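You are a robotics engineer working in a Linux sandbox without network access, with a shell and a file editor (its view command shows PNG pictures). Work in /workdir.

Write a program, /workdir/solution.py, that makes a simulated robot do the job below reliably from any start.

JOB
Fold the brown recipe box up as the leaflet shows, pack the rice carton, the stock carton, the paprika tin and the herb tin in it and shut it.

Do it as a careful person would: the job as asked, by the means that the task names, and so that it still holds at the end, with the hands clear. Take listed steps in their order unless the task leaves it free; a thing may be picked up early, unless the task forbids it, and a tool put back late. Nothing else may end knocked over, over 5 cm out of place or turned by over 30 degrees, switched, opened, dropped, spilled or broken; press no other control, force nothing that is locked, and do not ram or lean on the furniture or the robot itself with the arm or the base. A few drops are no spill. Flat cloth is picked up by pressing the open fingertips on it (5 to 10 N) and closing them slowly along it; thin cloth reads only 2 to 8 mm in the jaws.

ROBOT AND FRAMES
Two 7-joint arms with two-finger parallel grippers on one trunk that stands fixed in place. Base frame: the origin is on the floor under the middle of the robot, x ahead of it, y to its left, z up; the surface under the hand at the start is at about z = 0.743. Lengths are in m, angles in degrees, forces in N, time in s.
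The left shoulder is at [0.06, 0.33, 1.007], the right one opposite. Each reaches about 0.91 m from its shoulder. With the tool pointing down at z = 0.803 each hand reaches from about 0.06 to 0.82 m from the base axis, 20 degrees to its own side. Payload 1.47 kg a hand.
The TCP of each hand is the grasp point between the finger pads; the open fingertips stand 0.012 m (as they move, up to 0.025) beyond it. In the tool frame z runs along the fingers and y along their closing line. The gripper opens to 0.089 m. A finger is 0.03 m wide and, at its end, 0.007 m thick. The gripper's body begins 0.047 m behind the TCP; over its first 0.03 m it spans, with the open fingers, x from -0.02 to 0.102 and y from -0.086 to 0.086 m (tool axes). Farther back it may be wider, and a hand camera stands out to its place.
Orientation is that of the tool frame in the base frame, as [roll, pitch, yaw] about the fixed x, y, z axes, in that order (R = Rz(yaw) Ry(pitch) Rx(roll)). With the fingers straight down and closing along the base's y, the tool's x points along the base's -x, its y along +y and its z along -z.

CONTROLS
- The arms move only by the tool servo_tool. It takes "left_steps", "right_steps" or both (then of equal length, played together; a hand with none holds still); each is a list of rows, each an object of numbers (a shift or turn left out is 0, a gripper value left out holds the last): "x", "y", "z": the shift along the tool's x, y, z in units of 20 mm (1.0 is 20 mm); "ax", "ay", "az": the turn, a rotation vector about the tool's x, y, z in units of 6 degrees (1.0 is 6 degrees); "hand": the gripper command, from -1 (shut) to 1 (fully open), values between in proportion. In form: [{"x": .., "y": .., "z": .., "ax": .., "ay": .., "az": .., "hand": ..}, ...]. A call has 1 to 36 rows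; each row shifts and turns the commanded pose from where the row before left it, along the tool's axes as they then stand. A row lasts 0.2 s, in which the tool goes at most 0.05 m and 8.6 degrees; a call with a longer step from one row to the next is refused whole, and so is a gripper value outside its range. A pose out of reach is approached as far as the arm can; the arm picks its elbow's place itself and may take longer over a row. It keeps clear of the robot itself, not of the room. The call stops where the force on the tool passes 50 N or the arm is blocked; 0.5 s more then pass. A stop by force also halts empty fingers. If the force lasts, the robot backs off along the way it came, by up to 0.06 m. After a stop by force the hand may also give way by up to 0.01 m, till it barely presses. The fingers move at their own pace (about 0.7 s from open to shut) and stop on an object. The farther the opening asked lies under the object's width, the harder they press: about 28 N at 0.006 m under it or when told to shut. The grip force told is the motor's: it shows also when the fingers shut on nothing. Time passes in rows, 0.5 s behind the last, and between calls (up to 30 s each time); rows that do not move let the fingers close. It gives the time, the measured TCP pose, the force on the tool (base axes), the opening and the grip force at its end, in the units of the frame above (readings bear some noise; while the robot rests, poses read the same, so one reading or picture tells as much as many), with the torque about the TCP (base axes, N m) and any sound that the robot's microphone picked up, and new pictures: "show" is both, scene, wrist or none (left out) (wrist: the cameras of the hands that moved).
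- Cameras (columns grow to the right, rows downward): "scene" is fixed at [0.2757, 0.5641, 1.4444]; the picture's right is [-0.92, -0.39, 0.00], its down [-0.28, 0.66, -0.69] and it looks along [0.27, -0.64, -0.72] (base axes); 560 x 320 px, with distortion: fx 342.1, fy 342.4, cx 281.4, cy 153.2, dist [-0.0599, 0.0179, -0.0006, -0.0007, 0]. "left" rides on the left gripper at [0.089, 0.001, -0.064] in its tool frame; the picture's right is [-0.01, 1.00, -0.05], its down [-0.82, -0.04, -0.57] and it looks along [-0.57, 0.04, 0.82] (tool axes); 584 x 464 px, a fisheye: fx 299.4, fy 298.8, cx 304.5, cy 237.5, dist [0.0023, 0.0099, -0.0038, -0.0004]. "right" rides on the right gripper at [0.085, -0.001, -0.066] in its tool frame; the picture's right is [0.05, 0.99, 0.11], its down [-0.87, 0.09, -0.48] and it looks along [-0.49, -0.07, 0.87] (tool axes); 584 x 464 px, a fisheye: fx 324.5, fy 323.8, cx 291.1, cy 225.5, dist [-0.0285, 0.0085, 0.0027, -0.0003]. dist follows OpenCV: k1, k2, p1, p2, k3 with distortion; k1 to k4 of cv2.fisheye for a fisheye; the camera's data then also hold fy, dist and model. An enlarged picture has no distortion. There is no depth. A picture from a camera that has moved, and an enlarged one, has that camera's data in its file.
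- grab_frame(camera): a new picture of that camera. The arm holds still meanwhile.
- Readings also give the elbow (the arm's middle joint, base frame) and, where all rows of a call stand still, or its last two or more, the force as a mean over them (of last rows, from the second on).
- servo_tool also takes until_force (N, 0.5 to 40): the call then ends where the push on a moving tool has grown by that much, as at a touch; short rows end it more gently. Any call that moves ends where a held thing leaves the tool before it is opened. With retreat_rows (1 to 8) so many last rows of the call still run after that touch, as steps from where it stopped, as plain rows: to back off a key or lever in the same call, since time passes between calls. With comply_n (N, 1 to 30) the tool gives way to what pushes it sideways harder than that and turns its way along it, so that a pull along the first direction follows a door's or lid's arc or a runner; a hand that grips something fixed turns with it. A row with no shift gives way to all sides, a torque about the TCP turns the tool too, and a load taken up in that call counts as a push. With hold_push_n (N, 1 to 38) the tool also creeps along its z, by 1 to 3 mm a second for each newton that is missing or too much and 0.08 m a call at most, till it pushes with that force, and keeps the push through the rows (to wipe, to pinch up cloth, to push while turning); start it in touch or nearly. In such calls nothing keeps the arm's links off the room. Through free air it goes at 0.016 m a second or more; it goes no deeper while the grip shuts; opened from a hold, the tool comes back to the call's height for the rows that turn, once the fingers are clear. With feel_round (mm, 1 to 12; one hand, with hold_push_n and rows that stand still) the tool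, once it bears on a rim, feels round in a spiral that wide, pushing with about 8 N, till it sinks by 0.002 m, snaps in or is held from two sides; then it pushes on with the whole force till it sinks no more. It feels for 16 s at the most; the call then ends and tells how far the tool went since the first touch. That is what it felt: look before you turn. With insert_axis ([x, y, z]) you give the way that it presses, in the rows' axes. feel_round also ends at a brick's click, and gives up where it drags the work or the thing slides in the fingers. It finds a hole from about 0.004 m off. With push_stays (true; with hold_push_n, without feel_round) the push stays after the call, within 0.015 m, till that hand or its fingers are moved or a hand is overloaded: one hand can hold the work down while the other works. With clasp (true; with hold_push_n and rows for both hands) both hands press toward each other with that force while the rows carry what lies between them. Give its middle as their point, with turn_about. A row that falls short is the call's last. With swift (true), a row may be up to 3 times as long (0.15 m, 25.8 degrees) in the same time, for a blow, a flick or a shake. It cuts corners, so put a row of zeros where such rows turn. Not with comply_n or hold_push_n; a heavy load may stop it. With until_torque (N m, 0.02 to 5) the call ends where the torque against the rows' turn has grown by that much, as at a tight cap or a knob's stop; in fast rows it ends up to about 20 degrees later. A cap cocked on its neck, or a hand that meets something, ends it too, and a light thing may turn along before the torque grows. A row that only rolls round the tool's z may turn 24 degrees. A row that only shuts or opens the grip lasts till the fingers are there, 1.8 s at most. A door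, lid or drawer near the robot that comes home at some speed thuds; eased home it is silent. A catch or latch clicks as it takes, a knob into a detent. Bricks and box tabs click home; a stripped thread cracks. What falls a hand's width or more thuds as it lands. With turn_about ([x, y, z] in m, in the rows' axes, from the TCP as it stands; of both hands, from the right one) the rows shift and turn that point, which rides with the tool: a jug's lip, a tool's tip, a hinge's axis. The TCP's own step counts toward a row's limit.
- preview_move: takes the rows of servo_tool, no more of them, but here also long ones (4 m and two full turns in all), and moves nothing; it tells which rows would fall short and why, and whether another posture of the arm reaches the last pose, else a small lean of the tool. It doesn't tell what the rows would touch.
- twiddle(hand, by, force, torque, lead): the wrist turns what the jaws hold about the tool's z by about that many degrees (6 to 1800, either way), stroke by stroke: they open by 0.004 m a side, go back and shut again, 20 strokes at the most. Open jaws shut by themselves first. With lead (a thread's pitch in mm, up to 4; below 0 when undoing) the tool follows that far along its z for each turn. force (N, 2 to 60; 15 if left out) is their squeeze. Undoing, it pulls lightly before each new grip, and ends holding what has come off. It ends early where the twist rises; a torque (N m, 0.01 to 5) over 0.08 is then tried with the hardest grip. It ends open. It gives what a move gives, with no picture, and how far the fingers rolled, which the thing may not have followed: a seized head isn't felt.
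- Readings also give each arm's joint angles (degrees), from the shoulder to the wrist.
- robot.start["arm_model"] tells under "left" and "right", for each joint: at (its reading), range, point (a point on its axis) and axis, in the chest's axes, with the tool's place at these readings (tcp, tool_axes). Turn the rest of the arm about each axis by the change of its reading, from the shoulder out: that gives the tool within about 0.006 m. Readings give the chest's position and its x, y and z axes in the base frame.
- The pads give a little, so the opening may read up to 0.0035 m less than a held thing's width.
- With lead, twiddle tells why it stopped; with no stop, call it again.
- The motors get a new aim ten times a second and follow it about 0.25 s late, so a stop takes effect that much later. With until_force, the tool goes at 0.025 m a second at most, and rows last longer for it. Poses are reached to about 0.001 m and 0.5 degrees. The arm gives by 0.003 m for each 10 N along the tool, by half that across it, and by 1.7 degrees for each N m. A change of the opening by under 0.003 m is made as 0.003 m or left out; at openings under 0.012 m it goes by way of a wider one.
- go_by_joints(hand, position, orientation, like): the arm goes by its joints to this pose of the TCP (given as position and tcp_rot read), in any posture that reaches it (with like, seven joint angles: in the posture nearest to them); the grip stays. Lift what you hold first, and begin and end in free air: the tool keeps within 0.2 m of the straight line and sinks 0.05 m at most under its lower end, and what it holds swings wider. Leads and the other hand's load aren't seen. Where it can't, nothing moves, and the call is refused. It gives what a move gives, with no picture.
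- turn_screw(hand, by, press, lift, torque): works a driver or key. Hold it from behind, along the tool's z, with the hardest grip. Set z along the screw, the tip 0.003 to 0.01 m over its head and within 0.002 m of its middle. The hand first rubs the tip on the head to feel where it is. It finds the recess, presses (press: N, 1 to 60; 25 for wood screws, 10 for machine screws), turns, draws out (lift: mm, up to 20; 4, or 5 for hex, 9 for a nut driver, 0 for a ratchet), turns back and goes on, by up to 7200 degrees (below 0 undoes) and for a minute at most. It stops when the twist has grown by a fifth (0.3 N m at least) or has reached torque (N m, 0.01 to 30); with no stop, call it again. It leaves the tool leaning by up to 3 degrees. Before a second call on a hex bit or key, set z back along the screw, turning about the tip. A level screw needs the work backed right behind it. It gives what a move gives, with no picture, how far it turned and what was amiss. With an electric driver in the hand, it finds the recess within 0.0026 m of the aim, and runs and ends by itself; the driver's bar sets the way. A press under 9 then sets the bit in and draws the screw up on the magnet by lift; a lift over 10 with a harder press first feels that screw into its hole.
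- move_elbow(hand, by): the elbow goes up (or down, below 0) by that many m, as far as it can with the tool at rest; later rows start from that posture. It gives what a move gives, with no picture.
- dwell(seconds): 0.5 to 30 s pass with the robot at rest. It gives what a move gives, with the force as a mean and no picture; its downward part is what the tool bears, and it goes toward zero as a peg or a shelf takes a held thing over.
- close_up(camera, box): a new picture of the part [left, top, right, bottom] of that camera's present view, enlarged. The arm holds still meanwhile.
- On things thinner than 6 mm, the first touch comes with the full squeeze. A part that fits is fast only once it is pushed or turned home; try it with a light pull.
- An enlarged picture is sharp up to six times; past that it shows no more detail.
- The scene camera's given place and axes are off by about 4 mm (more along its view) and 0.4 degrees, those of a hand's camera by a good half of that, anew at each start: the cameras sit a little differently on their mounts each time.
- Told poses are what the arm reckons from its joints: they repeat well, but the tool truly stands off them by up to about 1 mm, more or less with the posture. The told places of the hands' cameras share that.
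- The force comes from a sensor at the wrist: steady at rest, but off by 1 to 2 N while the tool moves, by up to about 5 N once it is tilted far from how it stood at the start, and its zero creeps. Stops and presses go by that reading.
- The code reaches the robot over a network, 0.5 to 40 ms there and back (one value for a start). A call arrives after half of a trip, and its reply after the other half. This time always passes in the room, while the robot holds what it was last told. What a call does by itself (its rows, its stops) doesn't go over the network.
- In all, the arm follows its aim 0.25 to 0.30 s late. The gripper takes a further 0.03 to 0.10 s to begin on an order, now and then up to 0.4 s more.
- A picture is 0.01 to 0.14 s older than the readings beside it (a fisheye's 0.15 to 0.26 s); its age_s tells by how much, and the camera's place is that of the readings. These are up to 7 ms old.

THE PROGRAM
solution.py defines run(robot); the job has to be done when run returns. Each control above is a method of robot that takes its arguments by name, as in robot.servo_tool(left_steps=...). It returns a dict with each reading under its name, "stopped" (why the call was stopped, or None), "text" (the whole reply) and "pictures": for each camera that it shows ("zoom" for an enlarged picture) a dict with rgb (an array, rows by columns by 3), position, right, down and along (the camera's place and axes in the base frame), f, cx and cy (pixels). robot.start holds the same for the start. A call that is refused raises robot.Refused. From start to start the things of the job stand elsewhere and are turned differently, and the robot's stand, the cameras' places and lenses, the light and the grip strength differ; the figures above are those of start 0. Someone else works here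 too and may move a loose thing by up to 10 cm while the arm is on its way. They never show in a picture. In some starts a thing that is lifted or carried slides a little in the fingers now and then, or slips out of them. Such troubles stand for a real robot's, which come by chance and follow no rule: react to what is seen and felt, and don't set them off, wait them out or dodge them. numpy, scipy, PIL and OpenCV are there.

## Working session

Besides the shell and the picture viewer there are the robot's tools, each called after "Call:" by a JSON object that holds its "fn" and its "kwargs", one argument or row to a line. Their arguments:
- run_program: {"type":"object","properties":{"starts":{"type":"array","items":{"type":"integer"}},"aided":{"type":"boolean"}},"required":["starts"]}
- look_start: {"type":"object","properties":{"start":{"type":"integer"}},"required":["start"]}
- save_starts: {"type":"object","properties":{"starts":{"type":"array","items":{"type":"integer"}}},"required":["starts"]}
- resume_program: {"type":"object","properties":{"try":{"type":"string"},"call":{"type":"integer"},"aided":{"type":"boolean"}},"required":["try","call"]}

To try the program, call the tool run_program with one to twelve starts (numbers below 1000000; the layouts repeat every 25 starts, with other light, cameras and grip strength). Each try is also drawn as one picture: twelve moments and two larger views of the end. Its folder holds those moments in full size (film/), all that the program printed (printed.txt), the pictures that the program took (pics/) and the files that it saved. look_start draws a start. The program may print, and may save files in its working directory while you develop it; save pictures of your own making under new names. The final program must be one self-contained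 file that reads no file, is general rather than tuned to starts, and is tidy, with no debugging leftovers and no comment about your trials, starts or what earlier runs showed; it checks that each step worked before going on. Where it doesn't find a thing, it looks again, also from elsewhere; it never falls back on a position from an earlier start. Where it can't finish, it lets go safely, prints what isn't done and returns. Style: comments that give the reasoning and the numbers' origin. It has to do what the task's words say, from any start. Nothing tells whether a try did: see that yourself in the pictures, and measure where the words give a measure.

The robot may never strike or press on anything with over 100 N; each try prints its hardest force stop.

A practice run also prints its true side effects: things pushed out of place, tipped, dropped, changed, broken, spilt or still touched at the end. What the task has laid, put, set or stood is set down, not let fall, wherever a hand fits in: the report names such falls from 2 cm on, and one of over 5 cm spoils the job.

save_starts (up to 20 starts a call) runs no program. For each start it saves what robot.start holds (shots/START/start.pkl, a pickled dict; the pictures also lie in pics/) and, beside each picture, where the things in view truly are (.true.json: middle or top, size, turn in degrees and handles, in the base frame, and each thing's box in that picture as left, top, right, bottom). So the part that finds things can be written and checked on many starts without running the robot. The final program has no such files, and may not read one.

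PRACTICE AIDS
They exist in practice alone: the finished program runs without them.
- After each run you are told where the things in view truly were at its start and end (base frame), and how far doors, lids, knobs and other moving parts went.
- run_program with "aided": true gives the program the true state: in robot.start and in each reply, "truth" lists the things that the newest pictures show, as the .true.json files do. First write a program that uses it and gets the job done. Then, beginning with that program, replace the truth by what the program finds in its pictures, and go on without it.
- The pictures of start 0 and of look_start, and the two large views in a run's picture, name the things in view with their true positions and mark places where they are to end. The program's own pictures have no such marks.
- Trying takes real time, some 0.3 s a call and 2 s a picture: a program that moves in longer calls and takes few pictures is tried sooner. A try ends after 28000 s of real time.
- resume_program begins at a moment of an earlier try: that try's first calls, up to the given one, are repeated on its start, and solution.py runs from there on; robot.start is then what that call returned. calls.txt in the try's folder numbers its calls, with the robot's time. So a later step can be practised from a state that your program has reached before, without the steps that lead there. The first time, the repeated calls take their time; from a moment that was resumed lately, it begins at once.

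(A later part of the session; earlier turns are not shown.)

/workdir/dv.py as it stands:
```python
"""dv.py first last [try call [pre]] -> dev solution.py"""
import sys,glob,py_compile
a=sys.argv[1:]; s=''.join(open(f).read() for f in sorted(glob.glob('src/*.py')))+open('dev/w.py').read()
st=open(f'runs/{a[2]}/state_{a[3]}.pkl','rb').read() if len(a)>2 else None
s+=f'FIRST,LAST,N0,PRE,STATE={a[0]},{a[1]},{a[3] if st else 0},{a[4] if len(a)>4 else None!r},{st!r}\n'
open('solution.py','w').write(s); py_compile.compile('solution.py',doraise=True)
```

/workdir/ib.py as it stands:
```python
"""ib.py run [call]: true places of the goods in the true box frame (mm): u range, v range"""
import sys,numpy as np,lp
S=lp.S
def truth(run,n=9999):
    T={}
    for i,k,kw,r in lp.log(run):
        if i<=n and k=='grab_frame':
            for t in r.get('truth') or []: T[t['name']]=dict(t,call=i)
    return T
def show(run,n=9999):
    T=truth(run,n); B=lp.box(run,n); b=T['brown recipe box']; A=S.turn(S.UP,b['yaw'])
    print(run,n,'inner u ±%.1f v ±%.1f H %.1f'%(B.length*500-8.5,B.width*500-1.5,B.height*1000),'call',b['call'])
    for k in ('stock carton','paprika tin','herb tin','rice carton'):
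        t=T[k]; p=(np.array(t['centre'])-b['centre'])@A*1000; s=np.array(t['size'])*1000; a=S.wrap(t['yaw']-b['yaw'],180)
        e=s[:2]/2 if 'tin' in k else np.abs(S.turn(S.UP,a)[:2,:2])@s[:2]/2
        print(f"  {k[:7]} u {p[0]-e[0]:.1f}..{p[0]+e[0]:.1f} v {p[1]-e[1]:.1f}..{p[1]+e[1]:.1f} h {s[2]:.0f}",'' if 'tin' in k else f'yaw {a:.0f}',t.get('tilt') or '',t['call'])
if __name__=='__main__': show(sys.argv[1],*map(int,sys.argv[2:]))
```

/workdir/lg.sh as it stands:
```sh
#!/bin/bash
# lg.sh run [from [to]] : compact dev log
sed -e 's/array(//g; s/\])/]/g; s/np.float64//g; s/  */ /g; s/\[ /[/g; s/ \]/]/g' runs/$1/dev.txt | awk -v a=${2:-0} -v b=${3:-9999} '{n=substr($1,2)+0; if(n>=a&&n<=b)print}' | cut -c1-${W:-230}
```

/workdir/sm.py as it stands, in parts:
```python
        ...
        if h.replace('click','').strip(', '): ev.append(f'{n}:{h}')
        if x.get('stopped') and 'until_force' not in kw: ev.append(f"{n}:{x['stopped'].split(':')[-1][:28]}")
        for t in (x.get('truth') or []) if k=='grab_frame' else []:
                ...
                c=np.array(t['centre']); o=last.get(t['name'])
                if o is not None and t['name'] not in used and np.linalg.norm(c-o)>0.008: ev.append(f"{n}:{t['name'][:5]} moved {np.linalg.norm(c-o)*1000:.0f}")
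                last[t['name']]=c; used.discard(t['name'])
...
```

Call:
{"fn": "run_program", "kwargs": {
  "starts": [200,201,202,203,204,206,222,223],
  "aided": true
}}

```text
start 200: the program ran to its end; ended at 789 s after 406 calls; force stops 0; side effects: none; picture: runs/051_start200/film.png
truly, at the start (base frame, m): brown recipe box middle [0.5, -0.021, 0.745], turned -118.0 degrees; rice carton middle [0.494, 0.267, 0.759], turned -88.0 degrees; brown recipe box inside top [0.504, -0.023, 0.746], turned -118.0 degrees; stock carton middle [0.667, 0.204, 0.756], turned 137.0 degrees; paprika tin middle [0.413, -0.347, 0.759], turned -99.0 degrees; herb tin middle [0.656, -0.356, 0.759], turned -96.0 degrees; brown recipe box left front ear middle [0.477, 0.14, 0.745], turned to -0.0 degrees (shut 90.0, open 0.0); brown recipe box front wall middle [0.415, 0.024, 0.745], turned to 0.0 degrees (shut 90.0, open 0.0); brown recipe box right inner wall middle [0.405, -0.204, 0.745], turned to 0.0 degrees (shut 90.0, open 0.0); brown recipe box right wall top middle [0.421, -0.174, 0.745], turned to 0.0 degrees (shut 90.0, open 0.0); brown recipe box left outer wall middle [0.564, 0.1, 0.745], turned to 0.0 degrees (shut 90.0, open 0.0); brown recipe box right outer wall middle [0.437, -0.143, 0.745], turned to 0.0 degrees (shut 90.0, open 0.0); brown recipe box left wall top middle [0.58, 0.131, 0.745], turned to 0.0 degrees (shut 90.0, open 0.0); brown recipe box left inner wall middle [0.596, 0.162, 0.745], turned to 0.0 degrees (shut 90.0, open 0.0); brown recipe box right back ear middle [0.524, -0.182, 0.745], turned to 0.0 degrees (shut 90.0, open 0.0); brown recipe box right front ear middle [0.354, -0.094, 0.745], turned to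 -0.0 degrees (shut 90.0, open 0.0)
truly, at the end (base frame, m): brown recipe box middle [0.486, -0.046, 0.745], turned -93.0 degrees; rice carton middle [0.486, -0.09, 0.762], turned 88.0 degrees; brown recipe box right wall top middle [0.482, -0.148, 0.808], turned to 87.2 degrees (shut 90.0, open 0.0); brown recipe box left wall top middle [0.491, 0.057, 0.808], turned to 92.8 degrees (shut 90.0, open 0.0); brown recipe box right lid wing middle [0.479, -0.138, 0.798], turned to 94.8 degrees (shut 90.0, open 0.0); brown recipe box left lid wing middle [0.487, 0.046, 0.798], turned to 95.5 degrees (shut 90.0, open 0.0); brown recipe box tuck flap middle [0.425, -0.043, 0.806], turned to 98.3 degrees (shut 90.0, open 0.0); brown recipe box lid middle [0.49, -0.046, 0.821], turned to 78.1 degrees (shut 90.0, open 0.0); brown recipe box right outer wall middle [0.482, -0.152, 0.776], turned to 89.6 degrees (shut 90.0, open 0.0); brown recipe box left outer wall middle [0.491, 0.06, 0.776], turned to 89.6 degrees (shut 90.0, open 0.0); brown recipe box front wall middle [0.421, -0.043, 0.776], turned to 89.4 degrees (shut 90.0, open 0.0); brown recipe box back wall middle [0.552, -0.049, 0.776], turned to 89.9 degrees (shut 90.0, open 0.0)
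truly, parts that move: brown recipe box left front ear turns from 90 (shut) to 0 (open) degrees: -0 at the start, -0 to 165.9 on the way, 89.6 at the end; brown recipe box front wall turns from 90 (shut) to 0 (open) degrees: 0 at the start, -4.2 to 126.6 on the way, 89.4 at the end; brown recipe box right inner wall turns from 90 (shut) to 0 (open) degrees: 0 at the start, 0 to 110.1 on the way, 92.2 at the end; brown recipe box right wall top turns from 90 (shut) to 0 (open) degrees: 0 at the start, 0 to 87.9 on the way, 87.2 at the end; brown recipe box left outer wall turns from 90 (shut) to 0 (open) degrees: 0 at the start, 0 to 91.5 on the way, 89.6 at the end; brown recipe box right outer wall turns from 90 (shut) to 0 (open) degrees: 0 at the start, 0 to 91.4 on the way, 89.6 at the end; brown recipe box left wall top turns from 90 (shut) to 0 (open) degrees: 0 at the start, 0 to 93.9 on the way, 92.8 at the end; brown recipe box left inner wall turns from 90 (shut) to 0 (open) degrees: 0 at the start, 0 to 109.2 on the way, 86.5 at the end
Stopped: the lid's flaps stand on something inside. Not done: shutting the lid.

start 201: the program ran to its end; ended at 867 s after 412 calls; force stops 0; side effects: none; picture: runs/051_start201/film.png
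truly, at the start (base frame, m): brown recipe box middle [0.49, 0.045, 0.736], turned -77.0 degrees; rice carton middle [0.471, -0.263, 0.751], turned -81.0 degrees; brown recipe box inside top [0.495, 0.046, 0.738], turned -77.0 degrees; stock carton middle [0.515, 0.347, 0.747], turned -89.0 degrees; paprika tin middle [0.616, -0.232, 0.749], turned -88.0 degrees; herb tin middle [0.69, 0.31, 0.749], turned -93.0 degrees; brown recipe box left outer wall middle [0.46, 0.182, 0.736], turned to 0.0 degrees (shut 90.0, open 0.0); brown recipe box left wall top middle [0.452, 0.217, 0.736], turned to 0.0 degrees (shut 90.0, open 0.0); brown recipe box left front ear middle [0.359, 0.157, 0.736], turned to -0.0 degrees (shut 90.0, open 0.0); brown recipe box left inner wall middle [0.444, 0.251, 0.736], turned to 0.0 degrees (shut 90.0, open 0.0); brown recipe box right front ear middle [0.42, -0.111, 0.736], turned to -0.0 degrees (shut 90.0, open 0.0); brown recipe box left back ear middle [0.561, 0.202, 0.736], turned to 0.0 degrees (shut 90.0, open 0.0); brown recipe box right inner wall middle [0.537, -0.16, 0.736], turned to 0.0 degrees (shut 90.0, open 0.0); brown recipe box right wall top middle [0.529, -0.126, 0.736], turned to 0.0 degrees (shut 90.0, open 0.0); brown recipe box right outer wall middle [0.521, -0.092, 0.736], turned to 0.0 degrees (shut 90.0, open 0.0); brown recipe box front wall middle [0.389, 0.023, 0.736], turned to 0.0 degrees (shut 90.0, open 0.0)
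truly, at the end (base frame, m): brown recipe box middle [0.527, 0.03, 0.736], turned -103.0 degrees; rice carton middle [0.519, -0.013, 0.754], turned 76.0 degrees; brown recipe box inside top [0.531, 0.029, 0.738], turned -103.0 degrees; stock carton middle [0.552, 0.09, 0.75], turned 77.0 degrees; herb tin middle [0.487, 0.054, 0.752], turned -149.0 degrees; brown recipe box tuck flap middle [0.451, 0.048, 0.878], turned to 23.3 degrees (shut 90.0, open 0.0); brown recipe box right lid wing middle [0.502, -0.062, 0.818], turned to 95.0 degrees (shut 90.0, open 0.0); brown recipe box left lid wing middle [0.545, 0.123, 0.818], turned to 95.1 degrees (shut 90.0, open 0.0); brown recipe box right wall top middle [0.503, -0.072, 0.8], turned to 92.4 degrees (shut 90.0, open 0.0); brown recipe box left wall top middle [0.551, 0.132, 0.8], turned to 93.0 degrees (shut 90.0, open 0.0); brown recipe box lid middle [0.537, 0.027, 0.837], turned to 57.7 degrees (shut 90.0, open 0.0); brown recipe box right outer wall middle [0.502, -0.076, 0.769], turned to 89.6 degrees (shut 90.0, open 0.0); brown recipe box left outer wall middle [0.552, 0.135, 0.769], turned to 89.6 degrees (shut 90.0, open 0.0); brown recipe box left inner wall middle [0.55, 0.128, 0.768], turned to 86.3 degrees (shut 90.0, open 0.0); brown recipe box front wall middle [0.457, 0.047, 0.768], turned to 90.7 degrees (shut 90.0, open 0.0); brown recipe box back wall middle [0.597, 0.013, 0.769], turned to 91.1 degrees (shut 90.0, open 0.0)
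truly, parts that move: brown recipe box left outer wall turns from 90 (shut) to 0 (open) degrees: 0 at the start, 0 to 90.5 on the way, 89.6 at the end; brown recipe box left wall top turns from 90 (shut) to 0 (open) degrees: 0 at the start, 0 to 97.7 on the way, 93 at the end; brown recipe box left front ear turns from 90 (shut) to 0 (open) degrees: -0 at the start, -0 to 163.4 on the way, 89.6 at the end; brown recipe box left inner wall turns from 90 (shut) to 0 (open) degrees: 0 at the start, 0 to 109.9 on the way, 86.3 at the end; brown recipe box right front ear turns from 90 (shut) to 0 (open) degrees: -0 at the start, -0 to 162.3 on the way, 89.6 at the end; brown recipe box left back ear turns from 90 (shut) to 0 (open) degrees: 0 at the start, -0.1 to 148.7 on the way, 89.6 at the end; brown recipe box right inner wall turns from 90 (shut) to 0 (open) degrees: 0 at the start, 0 to 110.4 on the way, 87 at the end; brown recipe box right wall top turns from 90 (shut) to 0 (open) degrees: 0 at the start, 0 to 93.3 on the way, 92.4 at the end
Stopped: the tuck flap does not go in. Not done: shutting the lid.

start 202: the program ran to its end; ended at 745 s after 372 calls; force stops 0; side effects: none; picture: runs/051_start202/film.png
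truly, at the start (base frame, m): brown recipe box middle [0.507, -0.148, 0.742], turned -81.0 degrees; rice carton middle [0.513, 0.185, 0.756], turned -92.0 degrees; brown recipe box inside top [0.511, -0.147, 0.744], turned -81.0 degrees; stock carton middle [0.427, -0.437, 0.755], turned -93.0 degrees; paprika tin middle [0.669, 0.111, 0.755], turned -97.0 degrees; herb tin middle [0.639, -0.361, 0.755], turned -96.0 degrees; brown recipe box right inner wall middle [0.542, -0.36, 0.742], turned to 0.0 degrees (shut 90.0, open 0.0); brown recipe box right wall top middle [0.536, -0.326, 0.742], turned to 0.0 degrees (shut 90.0, open 0.0); brown recipe box right front ear middle [0.432, -0.302, 0.742], turned to -0.0 degrees (shut 90.0, open 0.0); brown recipe box right outer wall middle [0.531, -0.291, 0.742], turned to 0.0 degrees (shut 90.0, open 0.0); brown recipe box left front ear middle [0.387, -0.026, 0.742], turned to -0.0 degrees (shut 90.0, open 0.0); brown recipe box left inner wall middle [0.472, 0.064, 0.742], turned to 0.0 degrees (shut 90.0, open 0.0); brown recipe box left wall top middle [0.478, 0.03, 0.742], turned to 0.0 degrees (shut 90.0, open 0.0); brown recipe box left outer wall middle [0.484, -0.005, 0.742], turned to 0.0 degrees (shut 90.0, open 0.0); brown recipe box right back ear middle [0.627, -0.27, 0.742], turned to 0.0 degrees (shut 90.0, open 0.0); brown recipe box left back ear middle [0.582, 0.006, 0.742], turned to 0.0 degrees (shut 90.0, open 0.0)
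truly, at the end (base frame, m): brown recipe box right wall top middle [0.484, -0.155, 0.806], turned to 92.8 degrees (shut 90.0, open 0.0); brown recipe box left wall top middle [0.491, 0.063, 0.806], turned to 92.7 degrees (shut 90.0, open 0.0); brown recipe box right lid wing middle [0.484, -0.145, 0.78], turned to 94.8 degrees (shut 90.0, open 0.0); brown recipe box left lid wing middle [0.491, 0.053, 0.78], turned to 94.3 degrees (shut 90.0, open 0.0); brown recipe box right outer wall middle [0.484, -0.159, 0.774], turned to 89.6 degrees (shut 90.0, open 0.0); brown recipe box right inner wall middle [0.484, -0.151, 0.774], turned to 86.6 degrees (shut 90.0, open 0.0); brown recipe box left outer wall middle [0.491, 0.067, 0.774], turned to 89.6 degrees (shut 90.0, open 0.0); brown recipe box left inner wall middle [0.491, 0.06, 0.774], turned to 86.6 degrees (shut 90.0, open 0.0); brown recipe box lid middle [0.488, -0.046, 0.804], turned to 91.2 degrees (shut 90.0, open 0.0); brown recipe box front wall middle [0.419, -0.044, 0.774], turned to 89.4 degrees (shut 90.0, open 0.0); brown recipe box tuck flap middle [0.422, -0.044, 0.773], turned to 88.4 degrees (shut 90.0, open 0.0); brown recipe box back wall middle [0.555, -0.048, 0.774], turned to 90.8 degrees (shut 90.0, open 0.0)
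truly, parts that move: brown recipe box right inner wall turns from 90 (shut) to 0 (open) degrees: 0 at the start, 0 to 109.9 on the way, 86.6 at the end; brown recipe box right wall top turns from 90 (shut) to 0 (open) degrees: 0 at the start, 0 to 94 on the way, 92.8 at the end; brown recipe box right front ear turns from 90 (shut) to 0 (open) degrees: -0 at the start, -0 to 164.5 on the way, 89.6 at the end; brown recipe box right outer wall turns from 90 (shut) to 0 (open) degrees: 0 at the start, 0 to 90.6 on the way, 89.6 at the end; brown recipe box left front ear turns from 90 (shut) to 0 (open) degrees: -0 at the start, -0 to 165.5 on the way, 89.6 at the end; brown recipe box left inner wall turns from 90 (shut) to 0 (open) degrees: 0 at the start, 0 to 109.9 on the way, 86.6 at the end; brown recipe box left wall top turns from 90 (shut) to 0 (open) degrees: 0 at the start, 0 to 93.9 on the way, 92.7 at the end; brown recipe box left outer wall turns from 90 (shut) to 0 (open) degrees: 0 at the start, 0 to 90.8 on the way, 89.6 at the end
The box is folded, packed and shut.

start 203: the program ran to its end; ended at 749 s after 384 calls; force stops 0; side effects: none; picture: runs/051_start203/film.png
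truly, at the start (base frame, m): brown recipe box middle [0.489, 0.027, 0.734], turned -54.0 degrees; rice carton middle [0.384, 0.301, 0.748], turned -91.0 degrees; brown recipe box inside top [0.492, 0.029, 0.735], turned -54.0 degrees; stock carton middle [0.653, -0.203, 0.746], turned 134.0 degrees; paprika tin middle [0.464, -0.292, 0.747], turned -69.0 degrees; herb tin middle [0.677, 0.32, 0.747], turned -85.0 degrees; brown recipe box right front ear middle [0.488, -0.139, 0.734], turned to -0.0 degrees (shut 90.0, open 0.0); brown recipe box front wall middle [0.408, -0.031, 0.734], turned to 0.0 degrees (shut 90.0, open 0.0); brown recipe box right outer wall middle [0.572, -0.087, 0.734], turned to 0.0 degrees (shut 90.0, open 0.0); brown recipe box left wall top middle [0.384, 0.171, 0.734], turned to 0.0 degrees (shut 90.0, open 0.0); brown recipe box left inner wall middle [0.363, 0.2, 0.734], turned to 0.0 degrees (shut 90.0, open 0.0); brown recipe box left outer wall middle [0.406, 0.141, 0.734], turned to 0.0 degrees (shut 90.0, open 0.0); brown recipe box left back ear middle [0.489, 0.193, 0.734], turned to 0.0 degrees (shut 90.0, open 0.0); brown recipe box right wall top middle [0.593, -0.116, 0.734], turned to 0.0 degrees (shut 90.0, open 0.0); brown recipe box right inner wall middle [0.614, -0.145, 0.734], turned to 0.0 degrees (shut 90.0, open 0.0); brown recipe box left front ear middle [0.33, 0.078, 0.734], turned to -0.0 degrees (shut 90.0, open 0.0)
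truly, at the end (base frame, m): brown recipe box left wall top middle [0.484, 0.117, 0.8], turned to 93.2 degrees (shut 90.0, open 0.0); brown recipe box right wall top middle [0.505, -0.091, 0.8], turned to 92.8 degrees (shut 90.0, open 0.0); brown recipe box left lid wing middle [0.485, 0.109, 0.773], turned to 91.1 degrees (shut 90.0, open 0.0); brown recipe box right lid wing middle [0.504, -0.082, 0.773], turned to 90.9 degrees (shut 90.0, open 0.0); brown recipe box left outer wall middle [0.484, 0.12, 0.767], turned to 89.6 degrees (shut 90.0, open 0.0); brown recipe box left inner wall middle [0.484, 0.113, 0.767], turned to 86.2 degrees (shut 90.0, open 0.0); brown recipe box right outer wall middle [0.505, -0.094, 0.767], turned to 89.6 degrees (shut 90.0, open 0.0); brown recipe box right inner wall middle [0.504, -0.087, 0.767], turned to 86.6 degrees (shut 90.0, open 0.0); brown recipe box lid middle [0.495, 0.013, 0.798], turned to 91.5 degrees (shut 90.0, open 0.0); brown recipe box front wall middle [0.428, 0.007, 0.767], turned to 89.4 degrees (shut 90.0, open 0.0); brown recipe box tuck flap middle [0.431, 0.007, 0.766], turned to 88.1 degrees (shut 90.0, open 0.0); brown recipe box back wall middle [0.56, 0.02, 0.767], turned to 90.6 degrees (shut 90.0, open 0.0)
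truly, parts that move: brown recipe box right front ear turns from 90 (shut) to 0 (open) degrees: -0 at the start, -0 to 163.6 on the way, 89.6 at the end; brown recipe box front wall turns from 90 (shut) to 0 (open) degrees: 0 at the start, -4.6 to 128 on the way, 89.4 at the end; brown recipe box right outer wall turns from 90 (shut) to 0 (open) degrees: 0 at the start, 0 to 90.4 on the way, 89.6 at the end; brown recipe box left wall top turns from 90 (shut) to 0 (open) degrees: 0 at the start, 0 to 94.8 on the way, 93.2 at the end; brown recipe box left inner wall turns from 90 (shut) to 0 (open) degrees: 0 at the start, 0 to 110.1 on the way, 86.2 at the end; brown recipe box left outer wall turns from 90 (shut) to 0 (open) degrees: 0 at the start, 0 to 90.4 on the way, 89.6 at the end; brown recipe box left back ear turns from 90 (shut) to 0 (open) degrees: 0 at the start, 0 to 148.2 on the way, 89.6 at the end; brown recipe box right wall top turns from 90 (shut) to 0 (open) degrees: 0 at the start, 0 to 94.1 on the way, 92.8 at the end
The box is folded, packed and shut.

start 204: the program ran to its end; ended at 728 s after 364 calls; force stops 0; side effects: none; picture: runs/051_start204/film.png
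truly, at the start (base frame, m): brown recipe box middle [0.508, 0.13, 0.746], turned -99.0 degrees; rice carton middle [0.444, 0.44, 0.761], turned -78.0 degrees; brown recipe box inside top [0.512, 0.129, 0.748], turned -99.0 degrees; stock carton middle [0.474, -0.183, 0.758], turned -54.0 degrees; paprika tin middle [0.63, 0.41, 0.759], turned -109.0 degrees; herb tin middle [0.706, -0.094, 0.759], turned -107.0 degrees; brown recipe box left inner wall middle [0.54, 0.332, 0.746], turned to 0.0 degrees (shut 90.0, open 0.0); brown recipe box left wall top middle [0.535, 0.301, 0.746], turned to 0.0 degrees (shut 90.0, open 0.0); brown recipe box left front ear middle [0.435, 0.282, 0.746], turned to -0.0 degrees (shut 90.0, open 0.0); brown recipe box left outer wall middle [0.53, 0.269, 0.746], turned to 0.0 degrees (shut 90.0, open 0.0); brown recipe box right front ear middle [0.391, 0.008, 0.746], turned to -0.0 degrees (shut 90.0, open 0.0); brown recipe box left back ear middle [0.625, 0.252, 0.746], turned to 0.0 degrees (shut 90.0, open 0.0); brown recipe box right inner wall middle [0.476, -0.072, 0.746], turned to 0.0 degrees (shut 90.0, open 0.0); brown recipe box right wall top middle [0.481, -0.041, 0.746], turned to 0.0 degrees (shut 90.0, open 0.0); brown recipe box right outer wall middle [0.486, -0.009, 0.746], turned to 0.0 degrees (shut 90.0, open 0.0); brown recipe box front wall middle [0.412, 0.145, 0.746], turned to 0.0 degrees (shut 90.0, open 0.0)
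truly, at the end (base frame, m): brown recipe box right wall top middle [0.499, -0.066, 0.804], turned to 91.6 degrees (shut 90.0, open 0.0); brown recipe box left wall top middle [0.481, 0.15, 0.804], turned to 93.8 degrees (shut 90.0, open 0.0); brown recipe box right lid wing middle [0.498, -0.057, 0.781], turned to 93.1 degrees (shut 90.0, open 0.0); brown recipe box left lid wing middle [0.482, 0.14, 0.781], turned to 93.9 degrees (shut 90.0, open 0.0); brown recipe box right outer wall middle [0.499, -0.069, 0.776], turned to 89.5 degrees (shut 90.0, open 0.0); brown recipe box right inner wall middle [0.498, -0.062, 0.776], turned to 87.7 degrees (shut 90.0, open 0.0); brown recipe box left outer wall middle [0.481, 0.153, 0.776], turned to 89.5 degrees (shut 90.0, open 0.0); brown recipe box left inner wall middle [0.481, 0.146, 0.775], turned to 85.5 degrees (shut 90.0, open 0.0); brown recipe box front wall middle [0.421, 0.036, 0.775], turned to 89.3 degrees (shut 90.0, open 0.0); brown recipe box lid middle [0.491, 0.042, 0.802], turned to 91.5 degrees (shut 90.0, open 0.0); brown recipe box tuck flap middle [0.424, 0.037, 0.774], turned to 88.0 degrees (shut 90.0, open 0.0); brown recipe box back wall middle [0.558, 0.048, 0.776], turned to 90.5 degrees (shut 90.0, open 0.0)
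truly, parts that move: brown recipe box left inner wall turns from 90 (shut) to 0 (open) degrees: 0 at the start, 0 to 109.5 on the way, 85.5 at the end; brown recipe box left wall top turns from 90 (shut) to 0 (open) degrees: 0 at the start, 0 to 94.1 on the way, 93.8 at the end; brown recipe box left front ear turns from 90 (shut) to 0 (open) degrees: -0 at the start, -0 to 165.8 on the way, 89.6 at the end; brown recipe box left outer wall turns from 90 (shut) to 0 (open) degrees: 0 at the start, 0 to 91.3 on the way, 89.5 at the end; brown recipe box right front ear turns from 90 (shut) to 0 (open) degrees: -0 at the start, -0 to 163.4 on the way, 89.6 at the end; brown recipe box left back ear turns from 90 (shut) to 0 (open) degrees: 0 at the start, -0.2 to 148.5 on the way, 89.6 at the end; brown recipe box right inner wall turns from 90 (shut) to 0 (open) degrees: 0 at the start, 0 to 110.5 on the way, 87.7 at the end; brown recipe box right wall top turns from 90 (shut) to 0 (open) degrees: 0 at the start, 0 to 92.6 on the way, 91.6 at the end
The box is folded, packed and shut.

start 206: the program ran to its end; ended at 737 s after 384 calls; force stops 0; side effects: none; picture: runs/051_start206/film.png
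truly, at the start (base frame, m): brown recipe box middle [0.555, -0.023, 0.733], turned -116.0 degrees; rice carton middle [0.737, 0.234, 0.747], turned 158.0 degrees; brown recipe box inside top [0.559, -0.025, 0.735], turned -116.0 degrees; stock carton middle [0.579, 0.295, 0.744], turned 93.0 degrees; paprika tin middle [0.529, -0.29, 0.747], turned -61.0 degrees; herb tin middle [0.69, -0.331, 0.747], turned -103.0 degrees; brown recipe box left front ear middle [0.519, 0.138, 0.733], turned to -0.0 degrees (shut 90.0, open 0.0); brown recipe box right wall top middle [0.485, -0.171, 0.733], turned to 0.0 degrees (shut 90.0, open 0.0); brown recipe box right inner wall middle [0.471, -0.2, 0.733], turned to 0.0 degrees (shut 90.0, open 0.0); brown recipe box right outer wall middle [0.499, -0.141, 0.733], turned to 0.0 degrees (shut 90.0, open 0.0); brown recipe box right front ear middle [0.407, -0.097, 0.733], turned to -0.0 degrees (shut 90.0, open 0.0); brown recipe box front wall middle [0.462, 0.021, 0.733], turned to 0.0 degrees (shut 90.0, open 0.0); brown recipe box left wall top middle [0.625, 0.124, 0.733], turned to 0.0 degrees (shut 90.0, open 0.0); brown recipe box left outer wall middle [0.611, 0.095, 0.733], turned to 0.0 degrees (shut 90.0, open 0.0); brown recipe box left inner wall middle [0.639, 0.154, 0.733], turned to 0.0 degrees (shut 90.0, open 0.0); brown recipe box right back ear middle [0.591, -0.184, 0.733], turned to 0.0 degrees (shut 90.0, open 0.0)
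truly, at the end (base frame, m): brown recipe box left wall top middle [0.508, 0.066, 0.792], turned to 92.6 degrees (shut 90.0, open 0.0); brown recipe box right wall top middle [0.496, -0.13, 0.792], turned to 91.4 degrees (shut 90.0, open 0.0); brown recipe box left lid wing middle [0.507, 0.055, 0.768], turned to 94.9 degrees (shut 90.0, open 0.0); brown recipe box right lid wing middle [0.497, -0.12, 0.768], turned to 94.2 degrees (shut 90.0, open 0.0); brown recipe box left outer wall middle [0.508, 0.069, 0.763], turned to 89.5 degrees (shut 90.0, open 0.0); brown recipe box left inner wall middle [0.507, 0.062, 0.763], turned to 86.7 degrees (shut 90.0, open 0.0); brown recipe box right outer wall middle [0.496, -0.133, 0.763], turned to 89.5 degrees (shut 90.0, open 0.0); brown recipe box right inner wall middle [0.496, -0.126, 0.763], turned to 87.9 degrees (shut 90.0, open 0.0); brown recipe box front wall middle [0.428, -0.028, 0.762], turned to 89.4 degrees (shut 90.0, open 0.0); brown recipe box tuck flap middle [0.432, -0.028, 0.761], turned to 88.0 degrees (shut 90.0, open 0.0); brown recipe box lid middle [0.503, -0.032, 0.79], turned to 91.5 degrees (shut 90.0, open 0.0); brown recipe box back wall middle [0.575, -0.036, 0.763], turned to 90.4 degrees (shut 90.0, open 0.0)
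truly, parts that move: brown recipe box left front ear turns from 90 (shut) to 0 (open) degrees: -0 at the start, -0 to 163.7 on the way, 89.6 at the end; brown recipe box right wall top turns from 90 (shut) to 0 (open) degrees: 0 at the start, 0 to 92.3 on the way, 91.4 at the end; brown recipe box right inner wall turns from 90 (shut) to 0 (open) degrees: 0 at the start, 0 to 110.1 on the way, 87.9 at the end; brown recipe box right outer wall turns from 90 (shut) to 0 (open) degrees: 0 at the start, -0.1 to 90.8 on the way, 89.5 at the end; brown recipe box right front ear turns from 90 (shut) to 0 (open) degrees: -0 at the start, -0 to 163.9 on the way, 89.6 at the end; brown recipe box front wall turns from 90 (shut) to 0 (open) degrees: 0 at the start, -4.9 to 125.9 on the way, 89.4 at the end; brown recipe box left wall top turns from 90 (shut) to 0 (open) degrees: 0 at the start, 0 to 95.2 on the way, 92.6 at the end; brown recipe box left outer wall turns from 90 (shut) to 0 (open) degrees: 0 at the start, 0 to 91 on the way, 89.5 at the end
The box is folded, packed and shut.

start 222: the program ran to its end; ended at 723 s after 376 calls; force stops 0; side effects: none; picture: runs/051_start222/film.png
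truly, at the start (base frame, m): brown recipe box middle [0.467, 0.114, 0.734], turned -78.0 degrees; rice carton middle [0.654, -0.221, 0.746], turned 26.0 degrees; brown recipe box inside top [0.471, 0.115, 0.735], turned -78.0 degrees; stock carton middle [0.436, 0.387, 0.746], turned -66.0 degrees; paprika tin middle [0.632, 0.351, 0.747], turned -96.0 degrees; herb tin middle [0.428, -0.238, 0.747], turned -128.0 degrees; brown recipe box right inner wall middle [0.51, -0.082, 0.734], turned to 0.0 degrees (shut 90.0, open 0.0); brown recipe box right wall top middle [0.503, -0.05, 0.734], turned to 0.0 degrees (shut 90.0, open 0.0); brown recipe box right outer wall middle [0.496, -0.018, 0.734], turned to 0.0 degrees (shut 90.0, open 0.0); brown recipe box right front ear middle [0.402, -0.035, 0.734], turned to -0.0 degrees (shut 90.0, open 0.0); brown recipe box left outer wall middle [0.438, 0.246, 0.734], turned to 0.0 degrees (shut 90.0, open 0.0); brown recipe box right back ear middle [0.588, 0.006, 0.734], turned to 0.0 degrees (shut 90.0, open 0.0); brown recipe box left front ear middle [0.345, 0.223, 0.734], turned to -0.0 degrees (shut 90.0, open 0.0); brown recipe box left wall top middle [0.431, 0.279, 0.734], turned to 0.0 degrees (shut 90.0, open 0.0); brown recipe box left inner wall middle [0.424, 0.311, 0.734], turned to 0.0 degrees (shut 90.0, open 0.0); brown recipe box left back ear middle [0.532, 0.264, 0.734], turned to 0.0 degrees (shut 90.0, open 0.0)
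truly, at the end (base frame, m): brown recipe box left wall top middle [0.483, 0.145, 0.793], turned to 93.2 degrees (shut 90.0, open 0.0); brown recipe box right wall top middle [0.499, -0.059, 0.793], turned to 92.6 degrees (shut 90.0, open 0.0); brown recipe box left lid wing middle [0.484, 0.137, 0.769], turned to 90.9 degrees (shut 90.0, open 0.0); brown recipe box right lid wing middle [0.498, -0.049, 0.769], turned to 92.7 degrees (shut 90.0, open 0.0); brown recipe box left outer wall middle [0.483, 0.149, 0.764], turned to 89.6 degrees (shut 90.0, open 0.0); brown recipe box right outer wall middle [0.499, -0.062, 0.764], turned to 89.5 degrees (shut 90.0, open 0.0); brown recipe box left inner wall middle [0.484, 0.142, 0.763], turned to 86.1 degrees (shut 90.0, open 0.0); brown recipe box right inner wall middle [0.498, -0.055, 0.763], turned to 86.7 degrees (shut 90.0, open 0.0); brown recipe box front wall middle [0.424, 0.038, 0.763], turned to 89.4 degrees (shut 90.0, open 0.0); brown recipe box lid middle [0.492, 0.043, 0.791], turned to 91.3 degrees (shut 90.0, open 0.0); brown recipe box tuck flap middle [0.427, 0.039, 0.762], turned to 88.2 degrees (shut 90.0, open 0.0); brown recipe box back wall middle [0.557, 0.048, 0.764], turned to 90.7 degrees (shut 90.0, open 0.0)
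truly, parts that move: brown recipe box right inner wall turns from 90 (shut) to 0 (open) degrees: 0 at the start, 0 to 109.6 on the way, 86.7 at the end; brown recipe box right wall top turns from 90 (shut) to 0 (open) degrees: 0 at the start, 0 to 94 on the way, 92.6 at the end; brown recipe box right outer wall turns from 90 (shut) to 0 (open) degrees: 0 at the start, 0 to 90.5 on the way, 89.5 at the end; brown recipe box right front ear turns from 90 (shut) to 0 (open) degrees: -0 at the start, -0 to 166.9 on the way, 89.6 at the end; brown recipe box left outer wall turns from 90 (shut) to 0 (open) degrees: 0 at the start, -0.1 to 90.7 on the way, 89.6 at the end; brown recipe box right back ear turns from 90 (shut) to 0 (open) degrees: 0 at the start, -0.1 to 146.4 on the way, 89.6 at the end; brown recipe box left front ear turns from 90 (shut) to 0 (open) degrees: -0 at the start, -0 to 165.6 on the way, 89.6 at the end; brown recipe box left wall top turns from 90 (shut) to 0 (open) degrees: 0 at the start, 0 to 96.1 on the way, 93.2 at the end
The box is folded, packed and shut.

start 223: the program ran to its end; ended at 826 s after 420 calls; force stops 0; side effects: none; picture: runs/051_start223/film.png
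truly, at the start (base frame, m): brown recipe box middle [0.48, 0.095, 0.738], turned -138.0 degrees; rice carton middle [0.46, 0.315, 0.752], turned -75.0 degrees; brown recipe box inside top [0.482, 0.092, 0.74], turned -138.0 degrees; stock carton middle [0.477, -0.278, 0.75], turned -89.0 degrees; paprika tin middle [0.671, 0.326, 0.752], turned -90.0 degrees; herb tin middle [0.688, -0.29, 0.752], turned -49.0 degrees; brown recipe box right lid wing middle [0.528, -0.128, 0.738], turned to 0.0 degrees (shut 90.0, open 0.0); brown recipe box right back ear middle [0.451, -0.062, 0.738], turned to 0.0 degrees (shut 90.0, open 0.0); brown recipe box right inner wall middle [0.327, -0.043, 0.738], turned to 0.0 degrees (shut 90.0, open 0.0); brown recipe box right wall top middle [0.354, -0.019, 0.738], turned to 0.0 degrees (shut 90.0, open 0.0); brown recipe box right outer wall middle [0.38, 0.006, 0.738], turned to 0.0 degrees (shut 90.0, open 0.0); brown recipe box front wall middle [0.413, 0.169, 0.738], turned to 0.0 degrees (shut 90.0, open 0.0); brown recipe box lid middle [0.612, -0.05, 0.738], turned to 0.0 degrees (shut 90.0, open 0.0); brown recipe box back wall middle [0.546, 0.022, 0.738], turned to -0.0 degrees (shut 90.0, open 0.0); brown recipe box left front ear middle [0.509, 0.253, 0.738], turned to -0.0 degrees (shut 90.0, open 0.0); brown recipe box tuck flap middle [0.674, -0.12, 0.738], turned to -0.0 degrees (shut 90.0, open 0.0)
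truly, at the end (base frame, m): brown recipe box left wall top middle [0.496, 0.127, 0.804], turned to 92.9 degrees (shut 90.0, open 0.0); brown recipe box right wall top middle [0.494, -0.068, 0.804], turned to 92.8 degrees (shut 90.0, open 0.0); brown recipe box left lid wing middle [0.496, 0.117, 0.777], turned to 95.6 degrees (shut 90.0, open 0.0); brown recipe box right lid wing middle [0.495, -0.059, 0.777], turned to 91.8 degrees (shut 90.0, open 0.0); brown recipe box left outer wall middle [0.496, 0.131, 0.771], turned to 89.6 degrees (shut 90.0, open 0.0); brown recipe box left inner wall middle [0.496, 0.123, 0.771], turned to 86.4 degrees (shut 90.0, open 0.0); brown recipe box right outer wall middle [0.494, -0.072, 0.771], turned to 89.6 degrees (shut 90.0, open 0.0); brown recipe box right inner wall middle [0.495, -0.064, 0.771], turned to 86.6 degrees (shut 90.0, open 0.0); brown recipe box lid middle [0.496, 0.029, 0.802], turned to 91.4 degrees (shut 90.0, open 0.0); brown recipe box front wall middle [0.429, 0.03, 0.771], turned to 89.3 degrees (shut 90.0, open 0.0); brown recipe box tuck flap middle [0.432, 0.03, 0.77], turned to 88.2 degrees (shut 90.0, open 0.0); brown recipe box back wall middle [0.561, 0.029, 0.771], turned to 90.7 degrees (shut 90.0, open 0.0)
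truly, parts that move: brown recipe box right lid wing turns from 90 (shut) to 0 (open) degrees: 0 at the start, 0 to 172 on the way, 91.8 at the end; brown recipe box right back ear turns from 90 (shut) to 0 (open) degrees: 0 at the start, 0 to 144.8 on the way, 89.6 at the end; brown recipe box right inner wall turns from 90 (shut) to 0 (open) degrees: 0 at the start, 0 to 110.8 on the way, 86.6 at the end; brown recipe box right wall top turns from 90 (shut) to 0 (open) degrees: 0 at the start, 0 to 94 on the way, 92.8 at the end; brown recipe box right outer wall turns from 90 (shut) to 0 (open) degrees: 0 at the start, 0 to 90.7 on the way, 89.6 at the end; brown recipe box front wall turns from 90 (shut) to 0 (open) degrees: 0 at the start, -4.4 to 128.1 on the way, 89.3 at the end; brown recipe box lid turns from 90 (shut) to 0 (open) degrees: 0 at the start, -1.5 to 91.5 on the way, 91.4 at the end; brown recipe box back wall turns from 90 (shut) to 0 (open) degrees: -0 at the start, -0.9 to 132.6 on the way, 90.7 at the end
The box is folded, packed and shut.
```

```bash
cd /workdir; python sm.py 051 | sed "s/'[0-9]*: the held thing left the too',\? \?//g" | cut -c1-150; for s in 200 201; do n=$(grep -m1 '> tuck_in' runs/051_start$s/dev.txt | sed 's/\[\([0-9]*\) .*/\1/'); python ib.py 051_start$s $n; python lp.py 051_start$s $((n+8)) $((n+22)) | sed 's/ w[0-9.]* g[0-9]*//g'; done; python ib.py 051_start200
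```

```text
200 406 789s |LASkASkASkslsl|W|E|S|P/kv/kv/ppkv/pyk|G|Ztk ['251:stock moved 143', '270:papri moved 217', '300:herb  moved 202', '321:rice  moved 238',
201 412 867s |LASkASkslsl|W|E|S|P/kv/kv/kv/k|G|Ztktktk ['229:stock moved 146', '247:papri moved 223', '266:herb  moved 188', '281:rice  moved 158', '3
202 372 744s |LASkASkslsl|W|E|S|P/kv/kv/kv/k|G|Ztk ['245:stock moved 145', '264:papri moved 225', '283:herb  moved 189', '298:rice  moved 159', ] OK
203 384 748s |LASkASkslslsl|W|E|S|P/kv/kv/kv/k|G|Ztk ['251:stock moved 146', '271:papri moved 198', '292:herb  moved 216', '309:rice  moved 163'] OK
204 364 727s |LASkASkslsl|W|E|S|P/k/kv/kv/k|G|Ztk ['237:stock moved 144', '257:papri moved 225', '276:herb  moved 191', '292:rice  moved 157'] OK
206 384 736s |LASkslslsl|W|E|S|P/kv/kv/kv/k|G|Ztk ['249:stock moved 140', '270:papri moved 212', '289:herb  moved 200', '305:rice  moved 232', ] OK
222 376 722s |LASkslsl|W|E|S|P/kv/kv/kv/k|G|Ztk ['237:stock moved 140', '256:papri moved 195', '276:herb  moved 206', '296:rice  moved 153', '374:rice
223 420 825s |LASkASkslsl|W|E|S|P/pypkv/kv/kv/pypk|G|Ztk ['266:stock moved 143', '285:papri moved 214', '303:herb  moved 182', '344:rice  moved 157', 
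051_start200 376 inner u ±97.7 v ±64.3 H 62.6 call 376
  stock c u -81.7..-40.7 v -33.7..37.3 h 26 yaw 0  376
  paprika u -36.5..12.5 v 12.9..61.9 h 31   376
  herb ti u -36.4..12.6 v -64.2..-15.2 h 31   376
  rice ca u 19.0..69.0 v -48.7..51.3 h 32 yaw 0  376
[212.3 131.7  62.6] [482.2 -44.8 743.2] -2.8
384 743s 1r |L -108.0 2.6 59.0 F -0.4 1.8 22.1 |R 150.2 -32.2 228.8 F -0.8 -0.3 0.1  
385 747s 19r |L -108.3 2.4 58.9 F -0.5 3.1 21.7 |R -0.4 -30.7 190.0 F -0.8 0.8 0.8  
386 751s 11r |L -108.3 2.3 58.9 F -0.8 3.0 21.9 |R -33.1 -97.3 77.3 F -0.8 -0.7 1.4  
387 758s 36r |L -108.3 2.3 58.9 F -0.7 3.2 21.8 |R -35.4 -66.1 67.0 F -1.6 -2.5 0.7  
388 759s 2r |L -108.3 2.3 58.9 F -0.5 3.2 21.8 |R -35.9 -71.8 66.4 F -1.1 -2.4 1.0  
389 760s 1r |L -108.3 2.3 58.9 F -0.5 3.1 21.8 |R -36.4 -70.9 62.6 F 0.6 -3.5 4.4  
390 761s 1r |L -108.3 2.3 59.0 F -0.4 3.3 21.5 |R -36.4 -70.4 62.2 F 2.6 -5.6 12.2  
391 762s 4r |L -78.8 17.1 132.9 F -0.3 0.2 0.4 |R -37.0 -70.2 62.3 F 2.6 -2.4 12.2  
392 764s 7r |L -79.1 -3.3 98.3 F -1.4 1.3 2.7 |R -37.3 -71.3 62.0 F 2.6 -3.6 12.4  
393 766s 7r |L -78.4 -3.6 97.3 F 0.5 0.2 0.7 |R -35.4 -100.0 68.6 F -0.7 -0.0 0.5  
394 768s 7r |L -79.3 -5.9 88.0 F 0.2 1.0 3.6 |R -35.5 -99.6 68.8 F -1.1 -0.1 0.7  stopped in row 5 (left hand): the force 
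395 771s 15r |L -79.0 -6.4 88.2 F 0.2 1.3 3.5 |R -35.6 -99.5 68.8 F -0.7 -0.1 0.6  
396 773s 5r |L -79.0 -7.2 106.0 F 0.1 -0.3 0.0 |R -35.5 -99.5 68.8 F -0.6 -0.2 0.4  
397 781s 36r |L -121.2 -91.9 168.1 F 0.3 0.3 0.0 |R 118.1 -89.6 168.3 F -1.0 -0.3 0.4  
398 782s 2r |L -121.3 -91.9 168.1 F 0.2 0.3 0.0 |R 122.0 -89.9 170.0 F -1.0 -0.2 0.3  
051_start201 333 inner u ±100.0 v ±71.2 H 64.0 call 333
  stock c u -84.4..-43.2 v -21.7..49.0 h 25 yaw -1  333
  paprika u -39.4..8.6 v 21.3..69.3 h 29   333
  herb ti u -37.8..10.2 v -65.8..-17.8 h 29   333
  rice ca u 15.5..70.4 v -51.7..56.2 h 31 yaw -1  333
[217.  145.4  64. ] [492.4  34.6 735.2] -3.6
341 709s 1r |L -150.2 -22.7 245.2 F 0.2 0.2 0.5 |R 110.3 1.2 59.7 F 5.6 -9.1 26.4  
342 710s 1r |L -150.2 -22.4 245.0 F 0.4 0.3 0.6 |R 110.5 1.2 59.9 F 2.4 0.5 22.5  
343 715s 19r |L 0.2 -33.0 202.3 F 0.1 1.5 1.2 |R 110.5 1.2 59.9 F 2.4 0.4 22.3  
344 718s 11r |L 34.6 -104.9 79.0 F 0.2 -0.1 1.2 |R 110.5 1.2 59.9 F 2.3 0.3 22.6  
345 727s 36r |L 38.4 -70.6 70.3 F -0.1 0.6 1.2 |R 110.5 2.2 59.9 F 1.6 3.1 21.3  
346 729s 3r |L 38.6 -78.4 67.8 F 0.3 -0.5 1.5 |R 110.5 2.2 59.9 F 1.8 2.9 21.4  
347 730s 1r |L 38.5 -77.3 65.4 F -1.8 -2.3 7.6 |R 110.5 2.2 59.9 F 1.5 3.5 20.9  
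348 730s 1r |L 38.6 -76.8 65.1 F -4.1 -5.3 13.8 |R 110.5 2.2 59.9 F 1.5 3.5 20.7  
349 732s 4r |L 38.6 -76.7 65.1 F -2.7 -0.5 12.1 |R 81.1 17.8 141.0 F 1.3 -0.1 1.1  
350 734s 8r |L 38.7 -76.8 65.1 F -1.4 -1.0 11.9 |R 81.4 -7.7 99.3 F 1.3 -0.1 1.5  
351 736s 7r |L 38.4 -107.0 70.8 F -0.1 0.5 1.2 |R 81.5 -7.4 99.4 F 1.1 -0.0 1.6  
352 738s 6r |L 38.3 -106.7 70.6 F 0.1 0.2 0.7 |R 80.9 -11.2 71.4 F 1.1 0.4 2.6  stopped in row 6 (right hand): the force
353 742s 15r |L 38.3 -106.7 70.6 F 0.1 0.3 0.7 |R 80.9 -11.4 71.6 F 0.9 -0.0 2.5  
354 744s 5r |L 38.4 -106.7 70.8 F -0.0 0.3 1.2 |R 81.4 -11.9 91.2 F 0.8 -0.2 1.2  
355 751s 36r |L -117.6 -90.3 168.6 F 0.4 0.3 0.4 |R 122.3 -90.5 170.6 F 1.0 -0.2 1.3  
051_start200 9999 inner u ±97.7 v ±64.3 H 62.6 call 406
  stock c u -83.3..-41.1 v -34.1..37.6 h 26 yaw 1  401
  paprika u -36.5..12.5 v 12.9..61.9 h 31   401
  herb ti u -36.4..12.6 v -64.2..-15.2 h 31   401
  rice ca u 18.1..69.8 v -48.1..52.7 h 32 yaw 1  406
```

```bash
cd /workdir && sed -i "s/if o is not None and t\['name'\] not in used and/if o is not None and abs(c[2]-o[2])<.02 and t['name'] not in used and/; s/if x.get('stopped') and 'until_force' not in kw:/if x.get('stopped') and 'until_force' not in kw and 'left the tool' not in x['stopped']:/" sm.py; python dv.py 7 6 051_start201 333 "split(bench,3);tuck_in(bench,'left')"; W=150 ./lg.sh 051_start200 285 332 | grep -v ' fit '; W=150 ./lg.sh 051_start223 250 266 | grep -v ' fit ';  W=150 ./lg.sh 051_start223 314 345 | grep -v ' fit '
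```

```text
[287 566s] > carry right
[290 573s] > carry right
[291 576s] > set_down
[294 582s] > shove right herb tin 0.014766110651540786
[300 590s] item stock carton None err None
[300 590s] item paprika tin None err None
[300 590s] item herb tin ([445.6, -26.7], [49.8, 49.8, 24.5]) err ([3.6, 4.3], 0, [0.8, 0.8, -6.5])
[300 590s] > pack_item rice carton
[301 593s] > pick rice carton
[303 598s] item rice carton ([713.6, 133.4], [100.6, 50.7, 33.1]) err ([-1.4, -0.6], 0, [0.6, 0.7, 1.1])
[306 603s] > carry left
[307 605s] # ['stopped in row 5 (left hand): the held thing left the tool; the commanded pose is now the measured one']
[308 606s] > pick rice carton
[310 607s] item rice carton ([714. , 132.7], [100.5, 50.9, 33.]) err ([-2. , -1.3], 0, [0.5, 0.9, 1.])
[313 612s] > carry left
[315 620s] > carry left
[316 622s] > set_down
[321 631s] item stock carton ([484.1, 12.7], [73.7, 47.9, 28.1]) err ([-1.9, -4.3], 2, [2.7, 6.9, 2.1])
[321 631s] item paprika tin ([517.2, -33.6], [48.8, 48.8, 32.7]) err ([-1.8, 1.4], 0, [-0.2, -0.2, 1.7])
[321 631s] item herb tin None err None
[321 631s] item rice carton None err None
[321 631s] > fold_wings
[325 640s] > fold_wing right 171
[250 512s] item stock carton ([483.6, -206.7], [69.7, 40.5, 29.5]) err ([0.6, 1.3], 0, [-1.3, 0.5, 3.5])
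[253 517s] > carry right
[256 520s] > carry right
[257 522s] > set_down
[260 529s] > shove right stock carton -0.015861141479637103
[266 537s] item stock carton ([492.6, -26.3], [69.9, 40.2, 28.8]) err ([3.6, 1.7], -4, [-1.1, 0.2, 2.8])
[266 537s] > pack_item paprika tin
[314 627s] item rice carton None err None
[314 627s] item rice carton None err None
[328 650s] item rice carton ([472.2, 313.3], [99.6, 50.2, 30.8]) err ([0.2, 1.3], 0, [1.6, 1.2, 0.8])
[330 654s] > pick rice carton
[333 657s] item rice carton ([472.3, 312.7], [99.6, 50.5, 30.9]) err ([0.3, 0.7], 0, [1.6, 1.5, 0.9])
[336 661s] > carry left
[338 664s] > carry left
[339 666s] > set_down
[344 675s] item stock carton ([492.7, -36.1], [70.1, 40.5, 29.3]) err ([2.7, -8.1], 12, [-0.9, 0.5, 3.3])
[344 675s] item paprika tin ([525.4, 15.2], [47.4, 47.4, 31.1]) err ([0.4, -0.8], 0, [0.4, 0.4, 1.1])
[344 675s] item herb tin ([452.2, 16.3], [47.3, 47.3, 31.]) err ([0.2, -0.7], 0, [0.3, 0.3, 1.])
[344 675s] item rice carton None err None
[344 675s] > fold_wings
```

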